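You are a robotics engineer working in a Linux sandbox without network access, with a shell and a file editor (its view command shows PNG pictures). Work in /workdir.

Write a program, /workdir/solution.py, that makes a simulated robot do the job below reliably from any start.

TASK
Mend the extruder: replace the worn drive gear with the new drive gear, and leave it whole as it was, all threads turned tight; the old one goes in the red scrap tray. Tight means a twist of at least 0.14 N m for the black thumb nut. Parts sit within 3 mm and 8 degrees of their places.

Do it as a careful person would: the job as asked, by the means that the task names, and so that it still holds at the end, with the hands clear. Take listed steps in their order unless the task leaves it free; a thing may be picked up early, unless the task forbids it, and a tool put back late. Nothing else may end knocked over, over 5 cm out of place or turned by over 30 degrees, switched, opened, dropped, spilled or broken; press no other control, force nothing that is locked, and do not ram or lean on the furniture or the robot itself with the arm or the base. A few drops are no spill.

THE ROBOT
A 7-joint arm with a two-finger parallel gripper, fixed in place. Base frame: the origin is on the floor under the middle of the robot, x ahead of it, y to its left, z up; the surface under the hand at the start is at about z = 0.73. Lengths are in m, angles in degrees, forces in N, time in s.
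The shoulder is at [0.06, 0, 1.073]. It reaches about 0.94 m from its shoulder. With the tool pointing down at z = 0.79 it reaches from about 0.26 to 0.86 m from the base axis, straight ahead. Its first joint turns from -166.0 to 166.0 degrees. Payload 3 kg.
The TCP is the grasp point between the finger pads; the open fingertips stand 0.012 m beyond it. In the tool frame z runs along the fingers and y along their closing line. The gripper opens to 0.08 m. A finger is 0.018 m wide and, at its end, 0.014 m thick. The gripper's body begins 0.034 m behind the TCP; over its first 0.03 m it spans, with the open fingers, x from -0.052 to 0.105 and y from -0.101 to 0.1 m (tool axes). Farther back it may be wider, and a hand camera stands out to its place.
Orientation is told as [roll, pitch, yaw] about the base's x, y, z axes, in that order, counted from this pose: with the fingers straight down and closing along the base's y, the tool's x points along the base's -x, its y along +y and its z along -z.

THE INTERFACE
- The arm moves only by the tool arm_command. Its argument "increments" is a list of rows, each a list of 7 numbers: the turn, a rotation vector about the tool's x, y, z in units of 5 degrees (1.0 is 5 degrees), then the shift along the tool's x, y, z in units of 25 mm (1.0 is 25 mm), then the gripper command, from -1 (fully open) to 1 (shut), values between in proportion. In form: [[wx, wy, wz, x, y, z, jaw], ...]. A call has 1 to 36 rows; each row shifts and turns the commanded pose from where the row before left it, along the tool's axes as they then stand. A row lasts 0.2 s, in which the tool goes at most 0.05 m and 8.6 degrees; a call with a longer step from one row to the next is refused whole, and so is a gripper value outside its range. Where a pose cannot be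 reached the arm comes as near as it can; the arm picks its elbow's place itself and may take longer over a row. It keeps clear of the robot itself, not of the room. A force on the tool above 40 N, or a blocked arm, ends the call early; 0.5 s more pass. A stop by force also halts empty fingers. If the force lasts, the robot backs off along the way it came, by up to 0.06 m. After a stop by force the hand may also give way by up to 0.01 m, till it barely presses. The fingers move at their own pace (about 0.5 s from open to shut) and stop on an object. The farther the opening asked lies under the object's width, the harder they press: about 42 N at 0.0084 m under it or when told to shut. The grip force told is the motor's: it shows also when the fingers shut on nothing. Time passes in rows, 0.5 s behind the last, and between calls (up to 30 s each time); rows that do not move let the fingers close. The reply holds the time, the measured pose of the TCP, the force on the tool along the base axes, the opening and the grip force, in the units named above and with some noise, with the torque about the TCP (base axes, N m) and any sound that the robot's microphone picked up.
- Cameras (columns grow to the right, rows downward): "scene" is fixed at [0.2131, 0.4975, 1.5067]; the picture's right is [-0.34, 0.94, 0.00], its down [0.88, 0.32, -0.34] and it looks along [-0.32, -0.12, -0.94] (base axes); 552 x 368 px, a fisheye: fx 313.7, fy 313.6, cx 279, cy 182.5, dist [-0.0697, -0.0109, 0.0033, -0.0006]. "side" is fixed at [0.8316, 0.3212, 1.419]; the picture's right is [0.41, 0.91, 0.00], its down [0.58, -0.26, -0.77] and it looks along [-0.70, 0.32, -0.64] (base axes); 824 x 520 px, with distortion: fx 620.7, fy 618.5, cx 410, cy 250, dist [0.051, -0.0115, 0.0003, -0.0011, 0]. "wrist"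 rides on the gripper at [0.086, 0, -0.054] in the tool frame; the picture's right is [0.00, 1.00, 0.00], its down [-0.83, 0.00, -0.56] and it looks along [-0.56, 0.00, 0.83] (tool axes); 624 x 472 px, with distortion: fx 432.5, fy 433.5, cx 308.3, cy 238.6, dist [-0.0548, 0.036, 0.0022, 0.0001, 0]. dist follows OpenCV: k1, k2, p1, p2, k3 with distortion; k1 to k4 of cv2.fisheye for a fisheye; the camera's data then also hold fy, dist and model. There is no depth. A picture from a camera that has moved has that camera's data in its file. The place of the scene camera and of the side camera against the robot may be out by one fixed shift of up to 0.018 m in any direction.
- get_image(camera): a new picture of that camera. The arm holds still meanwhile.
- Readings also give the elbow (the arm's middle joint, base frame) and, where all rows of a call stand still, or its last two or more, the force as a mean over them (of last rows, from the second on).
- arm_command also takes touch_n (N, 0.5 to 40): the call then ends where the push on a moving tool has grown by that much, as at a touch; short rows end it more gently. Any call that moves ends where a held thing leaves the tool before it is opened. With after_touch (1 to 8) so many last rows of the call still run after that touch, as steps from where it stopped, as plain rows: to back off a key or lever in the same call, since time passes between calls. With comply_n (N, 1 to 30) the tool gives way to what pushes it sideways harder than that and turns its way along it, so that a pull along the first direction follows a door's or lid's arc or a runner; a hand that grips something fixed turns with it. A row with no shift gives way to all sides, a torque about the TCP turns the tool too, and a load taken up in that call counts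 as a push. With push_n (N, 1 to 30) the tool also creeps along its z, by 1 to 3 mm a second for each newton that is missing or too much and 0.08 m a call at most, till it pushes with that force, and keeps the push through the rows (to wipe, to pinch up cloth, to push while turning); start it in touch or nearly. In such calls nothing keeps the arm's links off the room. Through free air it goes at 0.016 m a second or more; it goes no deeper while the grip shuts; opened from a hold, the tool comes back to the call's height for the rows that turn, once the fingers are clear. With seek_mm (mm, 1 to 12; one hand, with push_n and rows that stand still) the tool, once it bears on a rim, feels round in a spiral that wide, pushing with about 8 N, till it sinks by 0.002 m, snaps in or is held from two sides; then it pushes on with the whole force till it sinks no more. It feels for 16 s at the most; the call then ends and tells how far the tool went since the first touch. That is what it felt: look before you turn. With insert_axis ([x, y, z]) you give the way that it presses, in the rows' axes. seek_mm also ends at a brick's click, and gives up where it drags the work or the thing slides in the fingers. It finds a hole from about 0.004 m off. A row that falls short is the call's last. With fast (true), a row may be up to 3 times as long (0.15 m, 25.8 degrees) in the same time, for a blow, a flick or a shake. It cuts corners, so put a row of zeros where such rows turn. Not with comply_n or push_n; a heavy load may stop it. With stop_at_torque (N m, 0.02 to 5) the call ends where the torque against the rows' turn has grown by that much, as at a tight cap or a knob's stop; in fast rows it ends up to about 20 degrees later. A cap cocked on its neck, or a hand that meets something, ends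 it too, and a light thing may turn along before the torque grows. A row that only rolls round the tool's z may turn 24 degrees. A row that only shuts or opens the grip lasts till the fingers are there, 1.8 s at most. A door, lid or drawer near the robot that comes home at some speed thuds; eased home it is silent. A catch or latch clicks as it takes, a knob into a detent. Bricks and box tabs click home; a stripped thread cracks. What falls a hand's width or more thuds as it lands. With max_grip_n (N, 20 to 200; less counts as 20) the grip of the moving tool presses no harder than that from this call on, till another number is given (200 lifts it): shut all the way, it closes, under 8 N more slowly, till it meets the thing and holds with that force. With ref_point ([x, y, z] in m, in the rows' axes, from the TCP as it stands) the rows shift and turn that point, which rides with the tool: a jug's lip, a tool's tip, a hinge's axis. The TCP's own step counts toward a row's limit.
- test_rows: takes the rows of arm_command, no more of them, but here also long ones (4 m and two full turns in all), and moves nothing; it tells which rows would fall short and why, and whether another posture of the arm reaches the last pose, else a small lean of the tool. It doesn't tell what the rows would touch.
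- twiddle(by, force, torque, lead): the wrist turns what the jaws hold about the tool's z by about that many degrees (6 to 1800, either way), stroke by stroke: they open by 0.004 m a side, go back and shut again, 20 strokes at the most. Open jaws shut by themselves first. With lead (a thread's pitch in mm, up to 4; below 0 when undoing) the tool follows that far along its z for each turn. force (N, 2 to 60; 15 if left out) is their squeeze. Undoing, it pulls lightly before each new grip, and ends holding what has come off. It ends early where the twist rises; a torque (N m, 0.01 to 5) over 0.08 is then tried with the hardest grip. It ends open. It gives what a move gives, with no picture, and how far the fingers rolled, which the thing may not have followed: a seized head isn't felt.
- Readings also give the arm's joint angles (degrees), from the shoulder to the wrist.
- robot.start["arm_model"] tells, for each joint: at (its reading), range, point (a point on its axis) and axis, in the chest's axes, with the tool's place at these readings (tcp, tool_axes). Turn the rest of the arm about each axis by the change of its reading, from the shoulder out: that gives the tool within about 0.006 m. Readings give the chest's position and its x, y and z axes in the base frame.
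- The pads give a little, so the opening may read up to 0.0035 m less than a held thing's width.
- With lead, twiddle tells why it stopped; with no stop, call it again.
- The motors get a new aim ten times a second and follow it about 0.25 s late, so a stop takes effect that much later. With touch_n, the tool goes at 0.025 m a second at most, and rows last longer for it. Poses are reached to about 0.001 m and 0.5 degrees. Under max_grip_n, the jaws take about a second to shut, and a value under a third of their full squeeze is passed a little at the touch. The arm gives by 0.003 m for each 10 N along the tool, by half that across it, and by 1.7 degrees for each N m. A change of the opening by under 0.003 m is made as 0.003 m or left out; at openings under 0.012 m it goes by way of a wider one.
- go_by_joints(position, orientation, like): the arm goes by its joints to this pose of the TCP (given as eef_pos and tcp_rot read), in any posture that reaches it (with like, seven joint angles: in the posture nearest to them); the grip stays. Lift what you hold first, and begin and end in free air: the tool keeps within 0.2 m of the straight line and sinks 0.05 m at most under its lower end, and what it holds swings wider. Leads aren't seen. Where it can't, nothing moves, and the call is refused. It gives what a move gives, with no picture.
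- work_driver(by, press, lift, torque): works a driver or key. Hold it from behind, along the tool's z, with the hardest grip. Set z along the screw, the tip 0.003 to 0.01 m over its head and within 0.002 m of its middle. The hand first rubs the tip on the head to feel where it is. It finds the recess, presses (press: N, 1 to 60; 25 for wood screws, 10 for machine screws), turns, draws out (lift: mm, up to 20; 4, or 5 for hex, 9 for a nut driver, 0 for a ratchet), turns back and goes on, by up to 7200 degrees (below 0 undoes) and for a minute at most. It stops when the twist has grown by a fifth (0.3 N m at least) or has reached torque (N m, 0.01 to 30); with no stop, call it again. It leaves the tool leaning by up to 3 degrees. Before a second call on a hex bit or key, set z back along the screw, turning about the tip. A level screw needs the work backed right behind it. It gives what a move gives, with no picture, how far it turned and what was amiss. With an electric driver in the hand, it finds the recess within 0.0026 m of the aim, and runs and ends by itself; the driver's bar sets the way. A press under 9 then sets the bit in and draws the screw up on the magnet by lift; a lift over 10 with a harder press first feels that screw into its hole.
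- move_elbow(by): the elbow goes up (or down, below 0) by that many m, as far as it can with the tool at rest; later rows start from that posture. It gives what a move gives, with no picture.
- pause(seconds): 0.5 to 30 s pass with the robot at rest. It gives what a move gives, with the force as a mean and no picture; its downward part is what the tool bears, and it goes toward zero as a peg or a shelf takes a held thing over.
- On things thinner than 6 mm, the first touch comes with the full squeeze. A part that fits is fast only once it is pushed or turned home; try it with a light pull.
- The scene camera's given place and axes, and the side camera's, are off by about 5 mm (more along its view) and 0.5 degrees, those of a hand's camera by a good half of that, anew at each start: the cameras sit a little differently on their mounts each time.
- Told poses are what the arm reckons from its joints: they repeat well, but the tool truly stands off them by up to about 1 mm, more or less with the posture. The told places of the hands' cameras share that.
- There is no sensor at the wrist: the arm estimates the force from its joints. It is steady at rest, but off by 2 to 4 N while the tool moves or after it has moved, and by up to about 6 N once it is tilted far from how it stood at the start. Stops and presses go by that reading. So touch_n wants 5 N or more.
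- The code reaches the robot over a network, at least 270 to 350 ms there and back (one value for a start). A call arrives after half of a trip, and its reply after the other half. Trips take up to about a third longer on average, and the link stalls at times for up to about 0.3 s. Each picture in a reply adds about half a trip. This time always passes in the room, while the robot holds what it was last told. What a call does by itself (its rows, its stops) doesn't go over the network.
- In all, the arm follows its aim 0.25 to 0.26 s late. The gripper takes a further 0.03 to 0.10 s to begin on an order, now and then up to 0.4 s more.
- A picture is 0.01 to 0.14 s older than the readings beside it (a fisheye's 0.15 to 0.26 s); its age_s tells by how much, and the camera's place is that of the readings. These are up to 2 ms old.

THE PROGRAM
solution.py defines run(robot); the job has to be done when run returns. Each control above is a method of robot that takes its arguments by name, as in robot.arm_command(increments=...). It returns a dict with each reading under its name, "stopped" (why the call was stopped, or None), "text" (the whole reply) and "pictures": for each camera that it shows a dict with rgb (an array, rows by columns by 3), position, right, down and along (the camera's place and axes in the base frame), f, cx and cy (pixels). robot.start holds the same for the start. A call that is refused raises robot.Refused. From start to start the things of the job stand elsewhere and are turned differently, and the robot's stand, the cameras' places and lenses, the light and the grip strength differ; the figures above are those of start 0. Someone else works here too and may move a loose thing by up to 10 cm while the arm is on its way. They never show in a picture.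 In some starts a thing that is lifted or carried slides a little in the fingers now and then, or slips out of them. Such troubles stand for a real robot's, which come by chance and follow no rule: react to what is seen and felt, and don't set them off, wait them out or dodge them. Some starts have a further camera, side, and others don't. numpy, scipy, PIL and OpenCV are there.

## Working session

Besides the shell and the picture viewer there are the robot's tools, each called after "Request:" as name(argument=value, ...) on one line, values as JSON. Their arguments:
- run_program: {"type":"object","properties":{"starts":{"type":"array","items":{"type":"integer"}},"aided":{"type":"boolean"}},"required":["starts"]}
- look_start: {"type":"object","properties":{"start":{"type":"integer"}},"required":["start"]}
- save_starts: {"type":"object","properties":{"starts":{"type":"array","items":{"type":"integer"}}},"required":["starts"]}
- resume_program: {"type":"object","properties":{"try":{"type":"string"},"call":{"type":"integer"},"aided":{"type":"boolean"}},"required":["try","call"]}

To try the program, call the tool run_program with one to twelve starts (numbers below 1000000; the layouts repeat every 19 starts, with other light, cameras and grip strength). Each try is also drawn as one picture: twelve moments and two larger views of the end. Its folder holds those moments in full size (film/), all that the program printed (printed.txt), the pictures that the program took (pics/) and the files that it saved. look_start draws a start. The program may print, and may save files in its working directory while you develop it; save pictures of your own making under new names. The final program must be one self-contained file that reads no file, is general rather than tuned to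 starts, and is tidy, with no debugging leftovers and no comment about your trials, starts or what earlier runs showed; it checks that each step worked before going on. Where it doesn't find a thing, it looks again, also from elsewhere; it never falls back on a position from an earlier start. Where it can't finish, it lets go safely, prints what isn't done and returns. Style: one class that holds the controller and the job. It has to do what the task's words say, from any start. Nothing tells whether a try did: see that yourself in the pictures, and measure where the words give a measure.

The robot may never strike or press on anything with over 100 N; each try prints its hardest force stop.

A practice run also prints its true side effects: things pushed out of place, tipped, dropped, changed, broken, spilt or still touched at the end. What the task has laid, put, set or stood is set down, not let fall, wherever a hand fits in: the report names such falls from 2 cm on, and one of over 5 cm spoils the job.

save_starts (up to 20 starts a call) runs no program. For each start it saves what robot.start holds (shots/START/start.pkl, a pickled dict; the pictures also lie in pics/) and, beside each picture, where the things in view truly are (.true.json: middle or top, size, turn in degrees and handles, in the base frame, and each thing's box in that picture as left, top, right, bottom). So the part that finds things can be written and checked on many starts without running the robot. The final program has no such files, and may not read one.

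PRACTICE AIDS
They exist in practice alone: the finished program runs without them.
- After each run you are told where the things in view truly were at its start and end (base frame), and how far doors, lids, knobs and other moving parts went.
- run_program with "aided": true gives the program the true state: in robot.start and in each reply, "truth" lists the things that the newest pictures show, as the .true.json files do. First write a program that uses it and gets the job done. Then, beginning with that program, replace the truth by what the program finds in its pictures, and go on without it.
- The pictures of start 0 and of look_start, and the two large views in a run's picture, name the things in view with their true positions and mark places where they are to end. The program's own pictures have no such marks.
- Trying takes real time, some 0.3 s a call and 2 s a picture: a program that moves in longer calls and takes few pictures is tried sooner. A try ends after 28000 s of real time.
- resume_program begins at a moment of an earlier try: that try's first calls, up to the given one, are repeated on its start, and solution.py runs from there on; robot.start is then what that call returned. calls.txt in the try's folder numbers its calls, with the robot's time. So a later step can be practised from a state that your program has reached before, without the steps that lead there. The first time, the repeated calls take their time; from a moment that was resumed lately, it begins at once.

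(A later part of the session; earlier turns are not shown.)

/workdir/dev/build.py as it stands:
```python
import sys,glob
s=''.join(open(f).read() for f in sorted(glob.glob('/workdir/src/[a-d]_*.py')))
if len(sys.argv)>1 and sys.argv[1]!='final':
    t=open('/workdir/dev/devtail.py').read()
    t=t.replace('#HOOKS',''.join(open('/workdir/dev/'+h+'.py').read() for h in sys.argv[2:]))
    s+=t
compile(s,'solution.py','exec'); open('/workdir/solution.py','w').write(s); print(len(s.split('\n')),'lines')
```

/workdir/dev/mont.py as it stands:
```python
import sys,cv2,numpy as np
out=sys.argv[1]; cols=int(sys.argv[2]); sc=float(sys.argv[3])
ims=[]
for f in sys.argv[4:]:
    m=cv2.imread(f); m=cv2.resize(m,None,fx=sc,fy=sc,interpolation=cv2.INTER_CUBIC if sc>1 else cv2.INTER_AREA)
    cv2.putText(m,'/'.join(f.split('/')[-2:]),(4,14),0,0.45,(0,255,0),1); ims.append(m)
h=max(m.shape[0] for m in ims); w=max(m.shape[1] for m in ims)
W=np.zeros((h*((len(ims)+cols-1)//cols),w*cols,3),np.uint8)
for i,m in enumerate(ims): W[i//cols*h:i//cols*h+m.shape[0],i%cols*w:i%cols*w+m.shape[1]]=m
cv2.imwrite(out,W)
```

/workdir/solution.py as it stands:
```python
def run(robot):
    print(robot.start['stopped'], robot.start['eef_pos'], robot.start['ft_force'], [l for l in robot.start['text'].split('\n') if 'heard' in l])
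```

Request:
resume_program(try="060_start2028", call=182, aided=true)

```text
start 2028: the program ran to its end; ended at 359 s after 0 calls; force stops 0; side effects: ext nut1 is still touched; picture: runs/066_start2028/film.png
truly, at the start (base frame, m): new drive gear middle [0.317, 0.65, 0.739], turned -140.0 degrees; extruder cover middle [0.24, 0.746, 0.801], turned -8.0 degrees; black thumb nut middle [0.202, 0.752, 0.813], turned -8.0 degrees; black thumb nut middle [0.279, 0.74, 0.813], turned -8.0 degrees; feed knob middle [0.24, 0.746, 0.817], turned -8.0 degrees; red scrap tray top [0.371, 0.722, 0.734], turned 160.0 degrees
truly, at the end (base frame, m): new drive gear middle [0.317, 0.65, 0.739], turned -140.0 degrees; extruder cover middle [0.24, 0.746, 0.801], turned -8.0 degrees; black thumb nut middle [0.248, 0.663, 0.737], turned -172.0 degrees; black thumb nut middle [0.113, 0.705, 0.788], turned -170.0 degrees; feed knob middle [0.17, 0.677, 0.739], turned -98.0 degrees; red scrap tray top [0.371, 0.722, 0.734], turned 160.0 degrees; extruder leaflet middle [0.228, 0.944, 0.863], turned -12.0 degrees; red scrap tray middle [0.371, 0.722, 0.742], turned 160.0 degrees; fuse holder middle [-0.145, 0.808, 0.738], turned -8.0 degrees; green terminal plug middle [-0.137, 0.858, 0.748], turned -8.0 degrees
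None [0.1131, 0.7047, 0.796] [1.0, -0.7, -0.4] []
```

```bash
cd /workdir && awk 'NR>=62 && NR<=244 {printf "%s:%.1f%s ", $1,$2-t,($4=="get_image"?"*":"")} {t=$2}' runs/060_start2028/calls.txt; echo; grep -n "def comes_free" -A16 src/d_job.py; grep -n "def touch_down" -A14 src/d_job.py
```

```text
62:2.0 63:3.6 64:1.2 65:0.4* 66:2.6 67:2.7 68:1.3 69:1.9 70:0.3* 71:1.8 72:1.7 73:3.1 74:1.0 75:1.0 76:1.1 77:1.8 78:1.2 79:1.0 80:2.8 81:1.2 82:3.3 83:1.5 84:1.2 85:2.9 86:1.0 87:3.2 88:1.5 89:1.2 90:2.8 91:1.9 92:3.2 93:1.4 94:1.3 95:2.8 96:1.6 97:3.4 98:1.4 99:1.2 100:2.9 101:1.3 102:3.2 103:1.4 104:1.2 105:2.8 106:1.5 107:3.2 108:1.4 109:1.3 110:2.8 111:1.6 112:3.2 113:1.5 114:1.3 115:2.8 116:1.6 117:3.2 118:1.4 119:1.3 120:2.8 121:1.6 122:1.9 123:6.1 124:1.3 125:0.3* 126:2.7 127:2.4 128:1.6 129:2.1 130:0.3* 131:1.2 132:1.6 133:3.2 134:1.1 135:1.8 136:1.2 137:1.0 138:2.9 139:1.2 140:3.3 141:1.4 142:1.2 143:2.9 144:1.2 145:3.4 146:1.5 147:1.2 148:2.9 149:1.2 150:3.3 151:1.4 152:1.3 153:2.8 154:1.2 155:3.2 156:1.4 157:1.3 158:2.8 159:1.2 160:3.4 161:1.5 162:1.2 163:2.9 164:1.2 165:3.2 166:1.4 167:1.3 168:2.8 169:1.2 170:3.3 171:1.4 172:1.2 173:2.8 174:1.3 175:3.2 176:1.5 177:1.3 178:2.8 179:1.6 180:1.7 181:5.8 182:1.2 183:0.4* 184:2.7 185:2.4 186:1.0 187:1.8 188:0.4* 189:1.4 190:1.5 191:3.4 192:1.3 193:1.0 194:1.8 195:1.3 196:2.6 197:3.6 198:1.3 199:0.3* 200:2.6 201:2.5 202:1.7 203:2.1 204:0.3* 205:1.4 206:1.5 207:1.9 208:1.7 209:1.8 210:1.2 211:3.5 212:1.0 213:2.4 214:0.3* 215:1.3 216:1.4 217:0.4* 218:2.6 219:2.7 220:1.4 221:2.0 222:0.3* 223:1.4 224:2.3 225:0.4* 226:2.9 227:0.4* 228:1.6 229:2.7 230:1.1 231:0.3* 232:1.6 233:1.9 234:1.2 235:1.8 236:1.4 237:1.8 238:1.0 239:1.2 240:1.0 241:2.8 242:1.4 243:5.8 244:1.3 
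862:    def comes_free(self):
863-        """Pulls lightly; a nut that is off its thread follows."""
864-        before = self.p[2]
865-        self.send([[0, 0, 0, 0, 0, -0.001]] * 4)
866-        if self.p[2] - before > 0.0022:
867-            return True
868-        self.send([[0, 0, 0, 0, 0, 0.002]] * 2)
869-        return False
870-
871-    def regrip(self, nut, grip, angle):
872-        """Opens, rolls back above the nut and takes it again."""
873-        self.jaws(nut.width + 0.012)
874-        self.send([[0, 0, 0, 0, 0, -0.009]] * 2 + [[0, 0, -angle / 10, 0, 0, 0]] * 10)
875-        self.move(grip, 0.006)
876-        self.jaws(0.)
877-        return self.holds()
878-
198:    def touch_down(self, z):
199-        """Goes down till something bears or the tool is at z, and tells the height reached."""
200-        for _ in range(3):
201-            before = self.p[2]
202-            self.shift(UP * (z - self.aim[0][2]), 0.002, touch_n=6)
203-            if self.p[2] < z + 0.004 or before - self.p[2] < 0.001:
204-                break
205-        return self.p[2]
206-
207-    def jaws(self, opening, **options):
208-        self.opening = opening
209-        self.send([np.zeros(6)], **options)
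210-
211-    def roll(self, angle, **options):
212-        return self.send([[0, 0, angle / 10, 0, 0, 0]] * 10, **options)
```

Request:
resume_program(try="060_start2028", call=241, aided=true)

```text
start 2028: the program ran to its end; ended at 454 s after 0 calls; force stops 1, the hardest at 40 N; side effects: ext gear is still touched; picture: runs/067_start2028/film.png
truly, at the start (base frame, m): new drive gear middle [0.317, 0.65, 0.739], turned -140.0 degrees; extruder cover middle [0.24, 0.746, 0.801], turned -8.0 degrees; black thumb nut middle [0.202, 0.752, 0.813], turned -8.0 degrees; black thumb nut middle [0.279, 0.74, 0.813], turned -8.0 degrees; feed knob middle [0.24, 0.746, 0.817], turned -8.0 degrees; red scrap tray top [0.371, 0.722, 0.734], turned 160.0 degrees
truly, at the end (base frame, m): new drive gear middle [0.24, 0.747, 0.826], turned -140.0 degrees; extruder cover middle [0.194, 0.572, 0.734], turned -98.0 degrees; black thumb nut middle [0.248, 0.663, 0.737], turned -172.0 degrees; black thumb nut middle [0.113, 0.704, 0.737], turned -170.0 degrees; feed knob middle [0.17, 0.677, 0.739], turned -98.0 degrees; red scrap tray top [0.371, 0.722, 0.734], turned 160.0 degrees; red scrap tray middle [0.371, 0.722, 0.742], turned 160.0 degrees; extruder leaflet middle [0.228, 0.944, 0.863], turned -12.0 degrees
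stopped in row 10: the force on the tool changed by as much as was asked; the commanded pose now lies on the row's line, as far along as the tool got [0.2402, 0.7469, 0.8351] [0.3, 0.3, 1.0] []
```

Request:
resume_program(try="060_start2028", call=240, aided=true)

```text
start 2028: the program ran to its end; ended at 451 s after 0 calls; force stops 1, the hardest at 40 N; side effects: ext gear is still touched; picture: runs/068_start2028/film.png
truly, at the start (base frame, m): new drive gear middle [0.317, 0.65, 0.739], turned -140.0 degrees; extruder cover middle [0.24, 0.746, 0.801], turned -8.0 degrees; black thumb nut middle [0.202, 0.752, 0.813], turned -8.0 degrees; black thumb nut middle [0.279, 0.74, 0.813], turned -8.0 degrees; feed knob middle [0.24, 0.746, 0.817], turned -8.0 degrees; red scrap tray top [0.371, 0.722, 0.734], turned 160.0 degrees
truly, at the end (base frame, m): new drive gear middle [0.24, 0.747, 0.839], turned -140.0 degrees; extruder cover middle [0.194, 0.572, 0.734], turned -98.0 degrees; black thumb nut middle [0.248, 0.663, 0.737], turned -172.0 degrees; black thumb nut middle [0.113, 0.704, 0.737], turned -170.0 degrees; feed knob middle [0.17, 0.677, 0.739], turned -98.0 degrees; worn drive gear middle [0.371, 0.721, 0.743], turned -53.0 degrees; red scrap tray top [0.371, 0.722, 0.734], turned 160.0 degrees; red scrap tray middle [0.371, 0.722, 0.742], turned 160.0 degrees; extruder leaflet middle [0.228, 0.944, 0.863], turned -12.0 degrees
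None [0.2404, 0.7469, 0.8476] [1.4, -0.7, 0.7] []
```

Request:
resume_program(try="060_start2028", call=211, aided=true)

```text
start 2028: the program ran to its end; ended at 409 s after 0 calls; force stops 1, the hardest at 40 N; side effects: ext worn is still touched; picture: runs/069_start2028/film.png
truly, at the start (base frame, m): new drive gear middle [0.317, 0.65, 0.739], turned -140.0 degrees; extruder cover middle [0.24, 0.746, 0.801], turned -8.0 degrees; black thumb nut middle [0.202, 0.752, 0.813], turned -8.0 degrees; black thumb nut middle [0.279, 0.74, 0.813], turned -8.0 degrees; feed knob middle [0.24, 0.746, 0.817], turned -8.0 degrees; red scrap tray top [0.371, 0.722, 0.734], turned 160.0 degrees
truly, at the end (base frame, m): extruder cover middle [0.194, 0.572, 0.734], turned -98.0 degrees; black thumb nut middle [0.248, 0.663, 0.737], turned -172.0 degrees; black thumb nut middle [0.113, 0.704, 0.737], turned -170.0 degrees; feed knob middle [0.17, 0.677, 0.739], turned -98.0 degrees; worn drive gear middle [0.241, 0.746, 0.838], turned -8.0 degrees; red scrap tray top [0.371, 0.722, 0.734], turned 160.0 degrees; red scrap tray middle [0.371, 0.722, 0.742], turned 160.0 degrees; extruder leaflet middle [0.228, 0.944, 0.863], turned -12.0 degrees
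None [0.2407, 0.7462, 0.8468] [1.0, -1.0, -1.1] []
```

Request:
resume_program(try="060_start2028", call=191, aided=true)

```text
start 2028: the program ran to its end; ended at 374 s after 0 calls; force stops 1, the hardest at 40 N; side effects: none; picture: runs/070_start2028/film.png
truly, at the start (base frame, m): new drive gear middle [0.317, 0.65, 0.739], turned -140.0 degrees; extruder cover middle [0.24, 0.746, 0.801], turned -8.0 degrees; black thumb nut middle [0.202, 0.752, 0.813], turned -8.0 degrees; black thumb nut middle [0.279, 0.74, 0.813], turned -8.0 degrees; feed knob middle [0.24, 0.746, 0.817], turned -8.0 degrees; red scrap tray top [0.371, 0.722, 0.734], turned 160.0 degrees
truly, at the end (base frame, m): extruder cover middle [0.24, 0.746, 0.801], turned -8.0 degrees; black thumb nut middle [0.248, 0.663, 0.737], turned -172.0 degrees; black thumb nut middle [0.113, 0.704, 0.737], turned -170.0 degrees; feed knob middle [0.17, 0.677, 0.739], turned -98.0 degrees; red scrap tray top [0.371, 0.722, 0.734], turned 160.0 degrees; red scrap tray middle [0.371, 0.722, 0.742], turned 160.0 degrees; extruder leaflet middle [0.228, 0.944, 0.863], turned -12.0 degrees
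None [0.2407, 0.7466, 0.8562] [-0.7, -1.0, -1.1] []
```

Request:
resume_program(try="060_start2028", call=185, aided=true)

```text
start 2028: the program ran to its end; ended at 364 s after 0 calls; force stops 1, the hardest at 40 N; side effects: ext nut1 is still touched; picture: runs/071_start2028/film.png
truly, at the start (base frame, m): new drive gear middle [0.317, 0.65, 0.739], turned -140.0 degrees; extruder cover middle [0.24, 0.746, 0.801], turned -8.0 degrees; black thumb nut middle [0.202, 0.752, 0.813], turned -8.0 degrees; black thumb nut middle [0.279, 0.74, 0.813], turned -8.0 degrees; feed knob middle [0.24, 0.746, 0.817], turned -8.0 degrees; red scrap tray top [0.371, 0.722, 0.734], turned 160.0 degrees
truly, at the end (base frame, m): extruder cover middle [0.24, 0.746, 0.801], turned -8.0 degrees; black thumb nut middle [0.113, 0.704, 0.737], turned -170.0 degrees; feed knob middle [0.17, 0.677, 0.739], turned -98.0 degrees; red scrap tray top [0.371, 0.722, 0.734], turned 160.0 degrees; red scrap tray middle [0.371, 0.722, 0.742], turned 160.0 degrees; extruder leaflet middle [0.228, 0.944, 0.863], turned -12.0 degrees; fuse holder middle [-0.145, 0.808, 0.738], turned -8.0 degrees
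stopped in row 8: the force on the tool passed its limit at 40 N (the readings are from after the stop); the commanded pose is now the measured one [0.1132, 0.7037, 0.7453] [0.6, 0.8, -0.2] []
```

```bash
cd /workdir && grep -n "def put(" -A26 src/d_job.py
```

```text
764:    def put(self, goal, rest, attempt):
765-        """Sets the held part down by touch, unless it meets something too early, and sees how it lies."""
766-        self.shift(goal.p + UP * 0.012 - self.aim[0], 0.005, touch_n=10)
767-        if not self.holds() or distance(self.p[:2], goal.p[:2]) > 0.004:
768-            return
769-        # An early touch that comes again and again means that the part has slid down in the jaws.
770-        if self.touch_down(goal.p[2] - 0.003) > goal.p[2] + 0.008 + 0.004 * attempt:
771-            self.rise_to(goal.p[2] + HOVER)
772-            self.holds()
773-        elif self.holds():
774-            if self.held is self.cover and on_edge(self.cover.R):
775-                self.lay_flat()
776-                rest = 0
777-            part = self.release('loose')
778-            lying = rested(part, turn(goal.yaw, rest) if rest else turn(bearing(part.R)), self.floor(waist(part)))
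779-            part.R, part.t = lying.R, lying.t
780-            self.look()
781-
782-    def plan_park(self, pitch, rest, taken):
783-        """A pose for setting the held part down where there is room for the grip that is to follow."""
784-        part, points = self.held, self.obstacles()
785-        boxes = hand_boxes(part.width + 0.014)
786-        low = np.vstack([points[points[:, 2] < BENCH + 0.06], *taken])
787-        room = 0.07 if rest else 0.045 + part.cloud[:, 0].max()
788-        spots = [self.at(x, y, 0) for x in np.arange(-0.28, 0.29, 0.02) for y in np.arange(-0.26, -0.05, 0.02)]
789-        edge = self.cells[~self.bench][::3, :2]
790-        spots = [spot for spot in spots if distance(edge, spot[:2]).min() > 0.035]
```

```bash
cd /workdir && python dev/build.py final && cmp solution.py runs/060_start2026/solution.py && echo identical; python dev/mont.py dev/a.png 14 0.2 $(for s in 2026 2034 2033 2032; do ls runs/060_start$s/pics/*_wrist.png | tail -n 42; done)
```

```text
1513 lines
identical
```

View /workdir/dev/a.png

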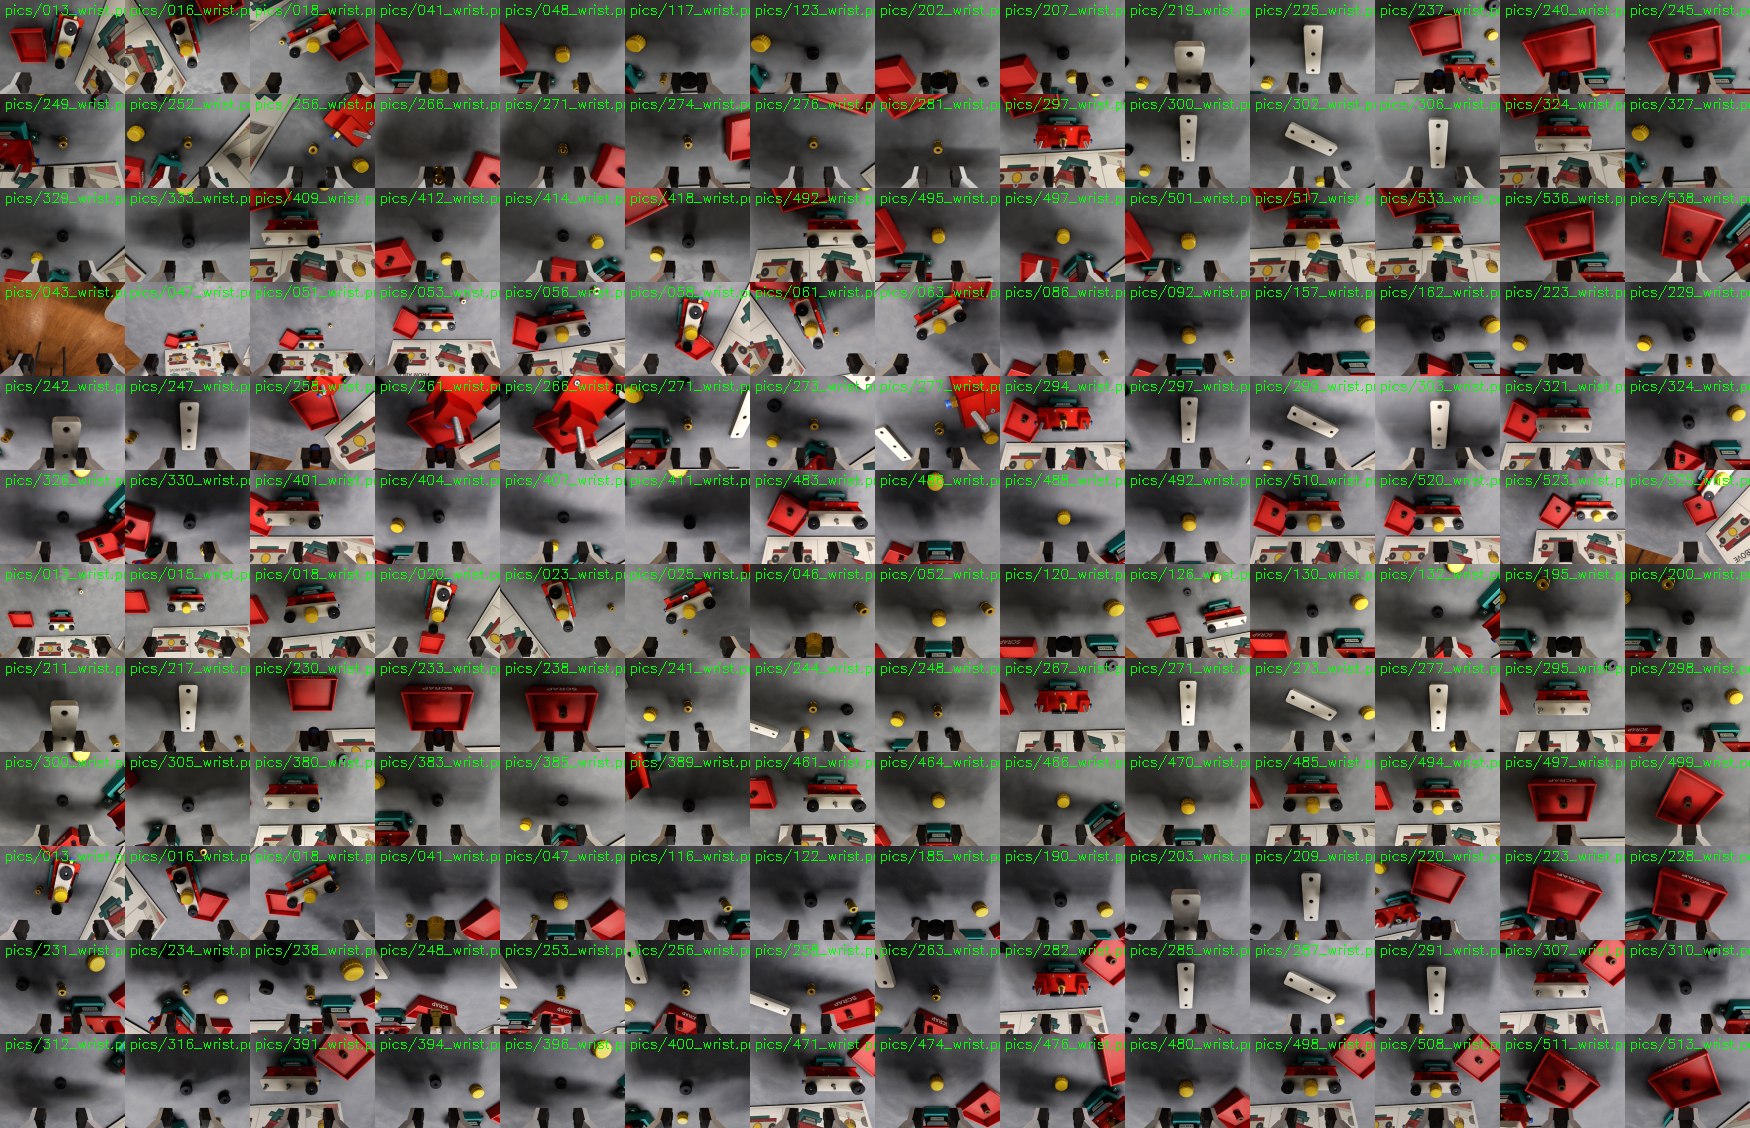

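Request:
run_program(starts=[2038,2039,2040,2041,2042,2043,2044])

```text
start 2038: the program ran to its end; ended at 855 s after 460 calls; force stops 0; side effects: none; picture: runs/072_start2038/film.png
truly, at the start (base frame, m): new drive gear middle [0.137, 0.541, 0.739], turned 173.0 degrees; extruder cover middle [0.16, 0.733, 0.801], turned 8.0 degrees; black thumb nut middle [0.122, 0.728, 0.813], turned 8.0 degrees; black thumb nut middle [0.199, 0.739, 0.813], turned 8.0 degrees; feed knob middle [0.16, 0.733, 0.817], turned 8.0 degrees; worn drive gear middle [0.16, 0.733, 0.786], turned 8.0 degrees; red scrap tray top [0.256, 0.671, 0.734], turned 62.0 degrees; red scrap tray middle [0.256, 0.671, 0.742], turned 62.0 degrees
truly, at the end (base frame, m): new drive gear middle [0.16, 0.734, 0.786], turned 174.0 degrees; extruder cover middle [0.161, 0.733, 0.801], turned 8.0 degrees; black thumb nut middle [0.122, 0.728, 0.813], turned -85.0 degrees; black thumb nut middle [0.199, 0.739, 0.813], turned -103.0 degrees; feed knob middle [0.16, 0.733, 0.817], turned 8.0 degrees; worn drive gear middle [0.257, 0.67, 0.743], turned 38.0 degrees; red scrap tray top [0.256, 0.671, 0.734], turned 62.0 degrees; red scrap tray middle [0.256, 0.671, 0.742], turned 62.0 degrees; extruder leaflet middle [0.246, 0.936, 0.863], turned 2.0 degrees; blue fuse middle [-0.194, 0.638, 0.749], turned 8.0 degrees
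The extruder is mended and the worn gear is in the scrap tray.

start 2039: the program ran to its end; ended at 846 s after 457 calls; force stops 0; side effects: none; picture: runs/072_start2039/film.png
truly, at the start (base frame, m): new drive gear middle [0.184, 0.721, 0.739], turned 88.0 degrees; extruder cover middle [0.077, 0.737, 0.801], turned 9.0 degrees; black thumb nut middle [0.039, 0.731, 0.813], turned 9.0 degrees; black thumb nut middle [0.116, 0.744, 0.813], turned 9.0 degrees; feed knob middle [0.077, 0.737, 0.817], turned 9.0 degrees; worn drive gear middle [0.077, 0.737, 0.786], turned 9.0 degrees; red scrap tray top [0.086, 0.631, 0.734], turned 53.0 degrees; red scrap tray middle [0.086, 0.631, 0.742], turned 53.0 degrees
truly, at the end (base frame, m): new drive gear middle [0.077, 0.738, 0.786], turned 168.0 degrees; extruder cover middle [0.077, 0.738, 0.801], turned 9.0 degrees; black thumb nut middle [0.039, 0.731, 0.813], turned -68.0 degrees; black thumb nut middle [0.116, 0.744, 0.813], turned 128.0 degrees; feed knob middle [0.077, 0.737, 0.817], turned -9.0 degrees; worn drive gear middle [0.086, 0.632, 0.743], turned 25.0 degrees; red scrap tray top [0.086, 0.631, 0.734], turned 53.0 degrees; red scrap tray middle [0.086, 0.631, 0.742], turned 53.0 degrees; extruder leaflet middle [0.173, 0.945, 0.863], turned 19.0 degrees; blue fuse middle [-0.274, 0.631, 0.749], turned 9.0 degrees
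The extruder is mended and the worn gear is in the scrap tray.

start 2040: the program ran to its end; ended at 826 s after 442 calls; force stops 0; side effects: none; picture: runs/072_start2040/film.png
truly, at the start (base frame, m): new drive gear middle [0.029, 0.687, 0.739], turned -155.0 degrees; extruder cover middle [0.19, 0.741, 0.801], turned -1.0 degrees; black thumb nut middle [0.151, 0.742, 0.813], turned -1.0 degrees; black thumb nut middle [0.229, 0.741, 0.813], turned -1.0 degrees; feed knob middle [0.19, 0.741, 0.817], turned -1.0 degrees; worn drive gear middle [0.19, 0.741, 0.786], turned -1.0 degrees; red scrap tray top [0.316, 0.761, 0.734], turned 125.0 degrees
truly, at the end (base frame, m): new drive gear middle [0.19, 0.741, 0.786], turned -156.0 degrees; extruder cover middle [0.191, 0.741, 0.801], turned -1.0 degrees; black thumb nut middle [0.151, 0.742, 0.813], turned -60.0 degrees; black thumb nut middle [0.229, 0.741, 0.813], turned -114.0 degrees; feed knob middle [0.19, 0.741, 0.817], turned -1.0 degrees; worn drive gear middle [0.304, 0.752, 0.743], turned -46.0 degrees; red scrap tray top [0.316, 0.761, 0.734], turned 125.0 degrees; red scrap tray middle [0.316, 0.761, 0.742], turned 125.0 degrees; extruder leaflet middle [0.265, 0.959, 0.863], turned 0.0 degrees; blue fuse middle [-0.175, 0.702, 0.749], turned -1.0 degrees
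The extruder is mended and the worn gear is in the scrap tray.

start 2041: the program ran to its end; ended at 964 s after 512 calls; force stops 0; side effects: none; picture: runs/072_start2041/film.png
truly, at the start (base frame, m): new drive gear middle [0.086, 0.712, 0.739], turned -150.0 degrees; extruder cover middle [0.173, 0.768, 0.801], turned 1.0 degrees; black thumb nut middle [0.134, 0.767, 0.813], turned 1.0 degrees; black thumb nut middle [0.212, 0.769, 0.813], turned 1.0 degrees; feed knob middle [0.173, 0.768, 0.817], turned 1.0 degrees; worn drive gear middle [0.173, 0.768, 0.786], turned 1.0 degrees; red scrap tray top [0.235, 0.838, 0.734], turned 0.0 degrees
truly, at the end (base frame, m): new drive gear middle [0.173, 0.769, 0.786], turned -110.0 degrees; extruder cover middle [0.172, 0.769, 0.801], turned 1.0 degrees; black thumb nut middle [0.134, 0.767, 0.813], turned -89.0 degrees; black thumb nut middle [0.212, 0.769, 0.813], turned 117.0 degrees; feed knob middle [0.173, 0.768, 0.817], turned 1.0 degrees; worn drive gear middle [0.232, 0.849, 0.743], turned 0.0 degrees; red scrap tray top [0.235, 0.838, 0.734], turned 0.0 degrees; red scrap tray middle [0.235, 0.838, 0.742], turned 0.0 degrees; extruder leaflet middle [0.18, 0.994, 0.863], turned 1.0 degrees
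The extruder is mended and the worn gear is in the scrap tray.

start 2042: the program ran to its end; ended at 904 s after 486 calls; force stops 0; side effects: none; picture: runs/072_start2042/film.png
truly, at the start (base frame, m): new drive gear middle [0.232, 0.476, 0.739], turned 73.0 degrees; extruder cover middle [0.265, 0.593, 0.801], turned -4.0 degrees; black thumb nut middle [0.226, 0.596, 0.813], turned -4.0 degrees; black thumb nut middle [0.304, 0.591, 0.813], turned -4.0 degrees; feed knob middle [0.265, 0.593, 0.817], turned -4.0 degrees; red scrap tray top [0.383, 0.603, 0.734], turned 175.0 degrees
truly, at the end (base frame, m): new drive gear middle [0.265, 0.594, 0.786], turned 73.0 degrees; extruder cover middle [0.265, 0.593, 0.801], turned -4.0 degrees; black thumb nut middle [0.226, 0.596, 0.813], turned -98.0 degrees; black thumb nut middle [0.304, 0.591, 0.813], turned -119.0 degrees; feed knob middle [0.265, 0.593, 0.817], turned -3.0 degrees; worn drive gear middle [0.383, 0.602, 0.743], turned -49.0 degrees; red scrap tray top [0.383, 0.603, 0.734], turned 175.0 degrees; red scrap tray middle [0.383, 0.603, 0.742], turned 175.0 degrees; extruder leaflet middle [0.371, 0.809, 0.863], turned 1.0 degrees; blue fuse middle [-0.101, 0.57, 0.749], turned -4.0 degrees
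The extruder is mended and the worn gear is in the scrap tray.

start 2043: the program ran to its end; ended at 818 s after 441 calls; force stops 0; side effects: none; picture: runs/072_start2043/film.png
truly, at the start (base frame, m): new drive gear middle [0.51, -0.18, 0.739], turned -119.0 degrees; extruder cover middle [0.534, -0.363, 0.801], turned -101.0 degrees; black thumb nut middle [0.541, -0.325, 0.813], turned -101.0 degrees; black thumb nut middle [0.526, -0.402, 0.813], turned -101.0 degrees; feed knob middle [0.534, -0.363, 0.817], turned -101.0 degrees; worn drive gear middle [0.534, -0.363, 0.786], turned -101.0 degrees; red scrap tray top [0.436, -0.329, 0.734], turned -179.0 degrees; blue fuse middle [0.557, 0.003, 0.749], turned -101.0 degrees; grey relay middle [0.609, 0.019, 0.753], turned -101.0 degrees; red fuse middle [0.567, 0.054, 0.749], turned -101.0 degrees; fuse holder middle [0.613, 0.018, 0.738], turned -101.0 degrees; green terminal plug middle [0.662, 0.009, 0.748], turned -101.0 degrees; red scrap tray middle [0.436, -0.329, 0.742], turned -179.0 degrees
truly, at the end (base frame, m): new drive gear middle [0.534, -0.364, 0.786], turned -119.0 degrees; extruder cover middle [0.534, -0.364, 0.801], turned -101.0 degrees; black thumb nut middle [0.541, -0.325, 0.813], turned 153.0 degrees; black thumb nut middle [0.526, -0.402, 0.813], turned 130.0 degrees; feed knob middle [0.534, -0.363, 0.817], turned -101.0 degrees; worn drive gear middle [0.436, -0.329, 0.743], turned -146.0 degrees; red scrap tray top [0.436, -0.329, 0.734], turned -179.0 degrees; red scrap tray middle [0.436, -0.329, 0.742], turned -179.0 degrees; extruder leaflet middle [0.743, -0.317, 0.863], turned -93.0 degrees; blue fuse middle [0.557, 0.003, 0.749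], turned -101.0 degrees
The extruder is mended and the worn gear is in the scrap tray.

start 2044: the program ran to its end; ended at 857 s after 449 calls; force stops 0; side effects: none; picture: runs/072_start2044/film.png
truly, at the start (base frame, m): new drive gear middle [0.476, -0.281, 0.739], turned 52.0 degrees; extruder cover middle [0.582, -0.298, 0.801], turned -93.0 degrees; black thumb nut middle [0.584, -0.259, 0.813], turned -93.0 degrees; black thumb nut middle [0.58, -0.337, 0.813], turned -93.0 degrees; feed knob middle [0.582, -0.298, 0.817], turned -93.0 degrees; worn drive gear middle [0.582, -0.298, 0.786], turned -93.0 degrees; red scrap tray top [0.579, -0.416, 0.734], turned 29.0 degrees; red scrap tray middle [0.579, -0.416, 0.742], turned 29.0 degrees; extruder leaflet middle [0.8, -0.304, 0.863], turned -86.0 degrees; blue fuse middle [0.553, 0.068, 0.749], turned -93.0 degrees
truly, at the end (base frame, m): new drive gear middle [0.582, -0.298, 0.786], turned 52.0 degrees; extruder cover middle [0.583, -0.298, 0.801], turned -93.0 degrees; black thumb nut middle [0.584, -0.259, 0.813], turned -127.0 degrees; black thumb nut middle [0.58, -0.337, 0.813], turned 25.0 degrees; feed knob middle [0.582, -0.298, 0.817], turned -92.0 degrees; worn drive gear middle [0.579, -0.415, 0.743], turned -138.0 degrees; red scrap tray top [0.579, -0.416, 0.734], turned 29.0 degrees; red scrap tray middle [0.579, -0.416, 0.742], turned 29.0 degrees; extruder leaflet middle [0.8, -0.304, 0.863], turned -86.0 degrees; blue fuse middle [0.553, 0.068, 0.749], turned -93.0 degrees
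The extruder is mended and the worn gear is in the scrap tray.
```

```bash
cd /workdir && cmp solution.py dev/final_060.py && echo same && wc solution.py && ls runs | tail -25 && for d in runs/072_*; do echo "== $d"; ls $d; cat $d/printed.txt | tail -20; ls $d/pics | wc -l; done
```

```text
same
 1512  8979 74310 solution.py
060_start2032
060_start2033
060_start2034
060_start2035
060_start2036
060_start2037
061_start2028
061_start2030
062_start2028
063_start2028
064_start2028
065_start2028
066_start2028
067_start2028
068_start2028
069_start2028
070_start2028
071_start2028
072_start2038
072_start2039
072_start2040
072_start2041
072_start2042
072_start2043
072_start2044
== runs/072_start2038
calls.txt
film
film.png
pics
printed.txt
solution.py
The extruder is mended and the worn gear is in the scrap tray.
90
== runs/072_start2039
calls.txt
film
film.png
pics
printed.txt
solution.py
The extruder is mended and the worn gear is in the scrap tray.
94
== runs/072_start2040
calls.txt
film
film.png
pics
printed.txt
solution.py
The extruder is mended and the worn gear is in the scrap tray.
88
== runs/072_start2041
calls.txt
film
film.png
pics
printed.txt
solution.py
The extruder is mended and the worn gear is in the scrap tray.
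124
== runs/072_start2042
calls.txt
film
film.png
pics
printed.txt
solution.py
The extruder is mended and the worn gear is in the scrap tray.
114
== runs/072_start2043
calls.txt
film
film.png
pics
printed.txt
solution.py
The extruder is mended and the worn gear is in the scrap tray.
90
== runs/072_start2044
calls.txt
film
film.png
pics
printed.txt
solution.py
The extruder is mended and the worn gear is in the scrap tray.
88
```

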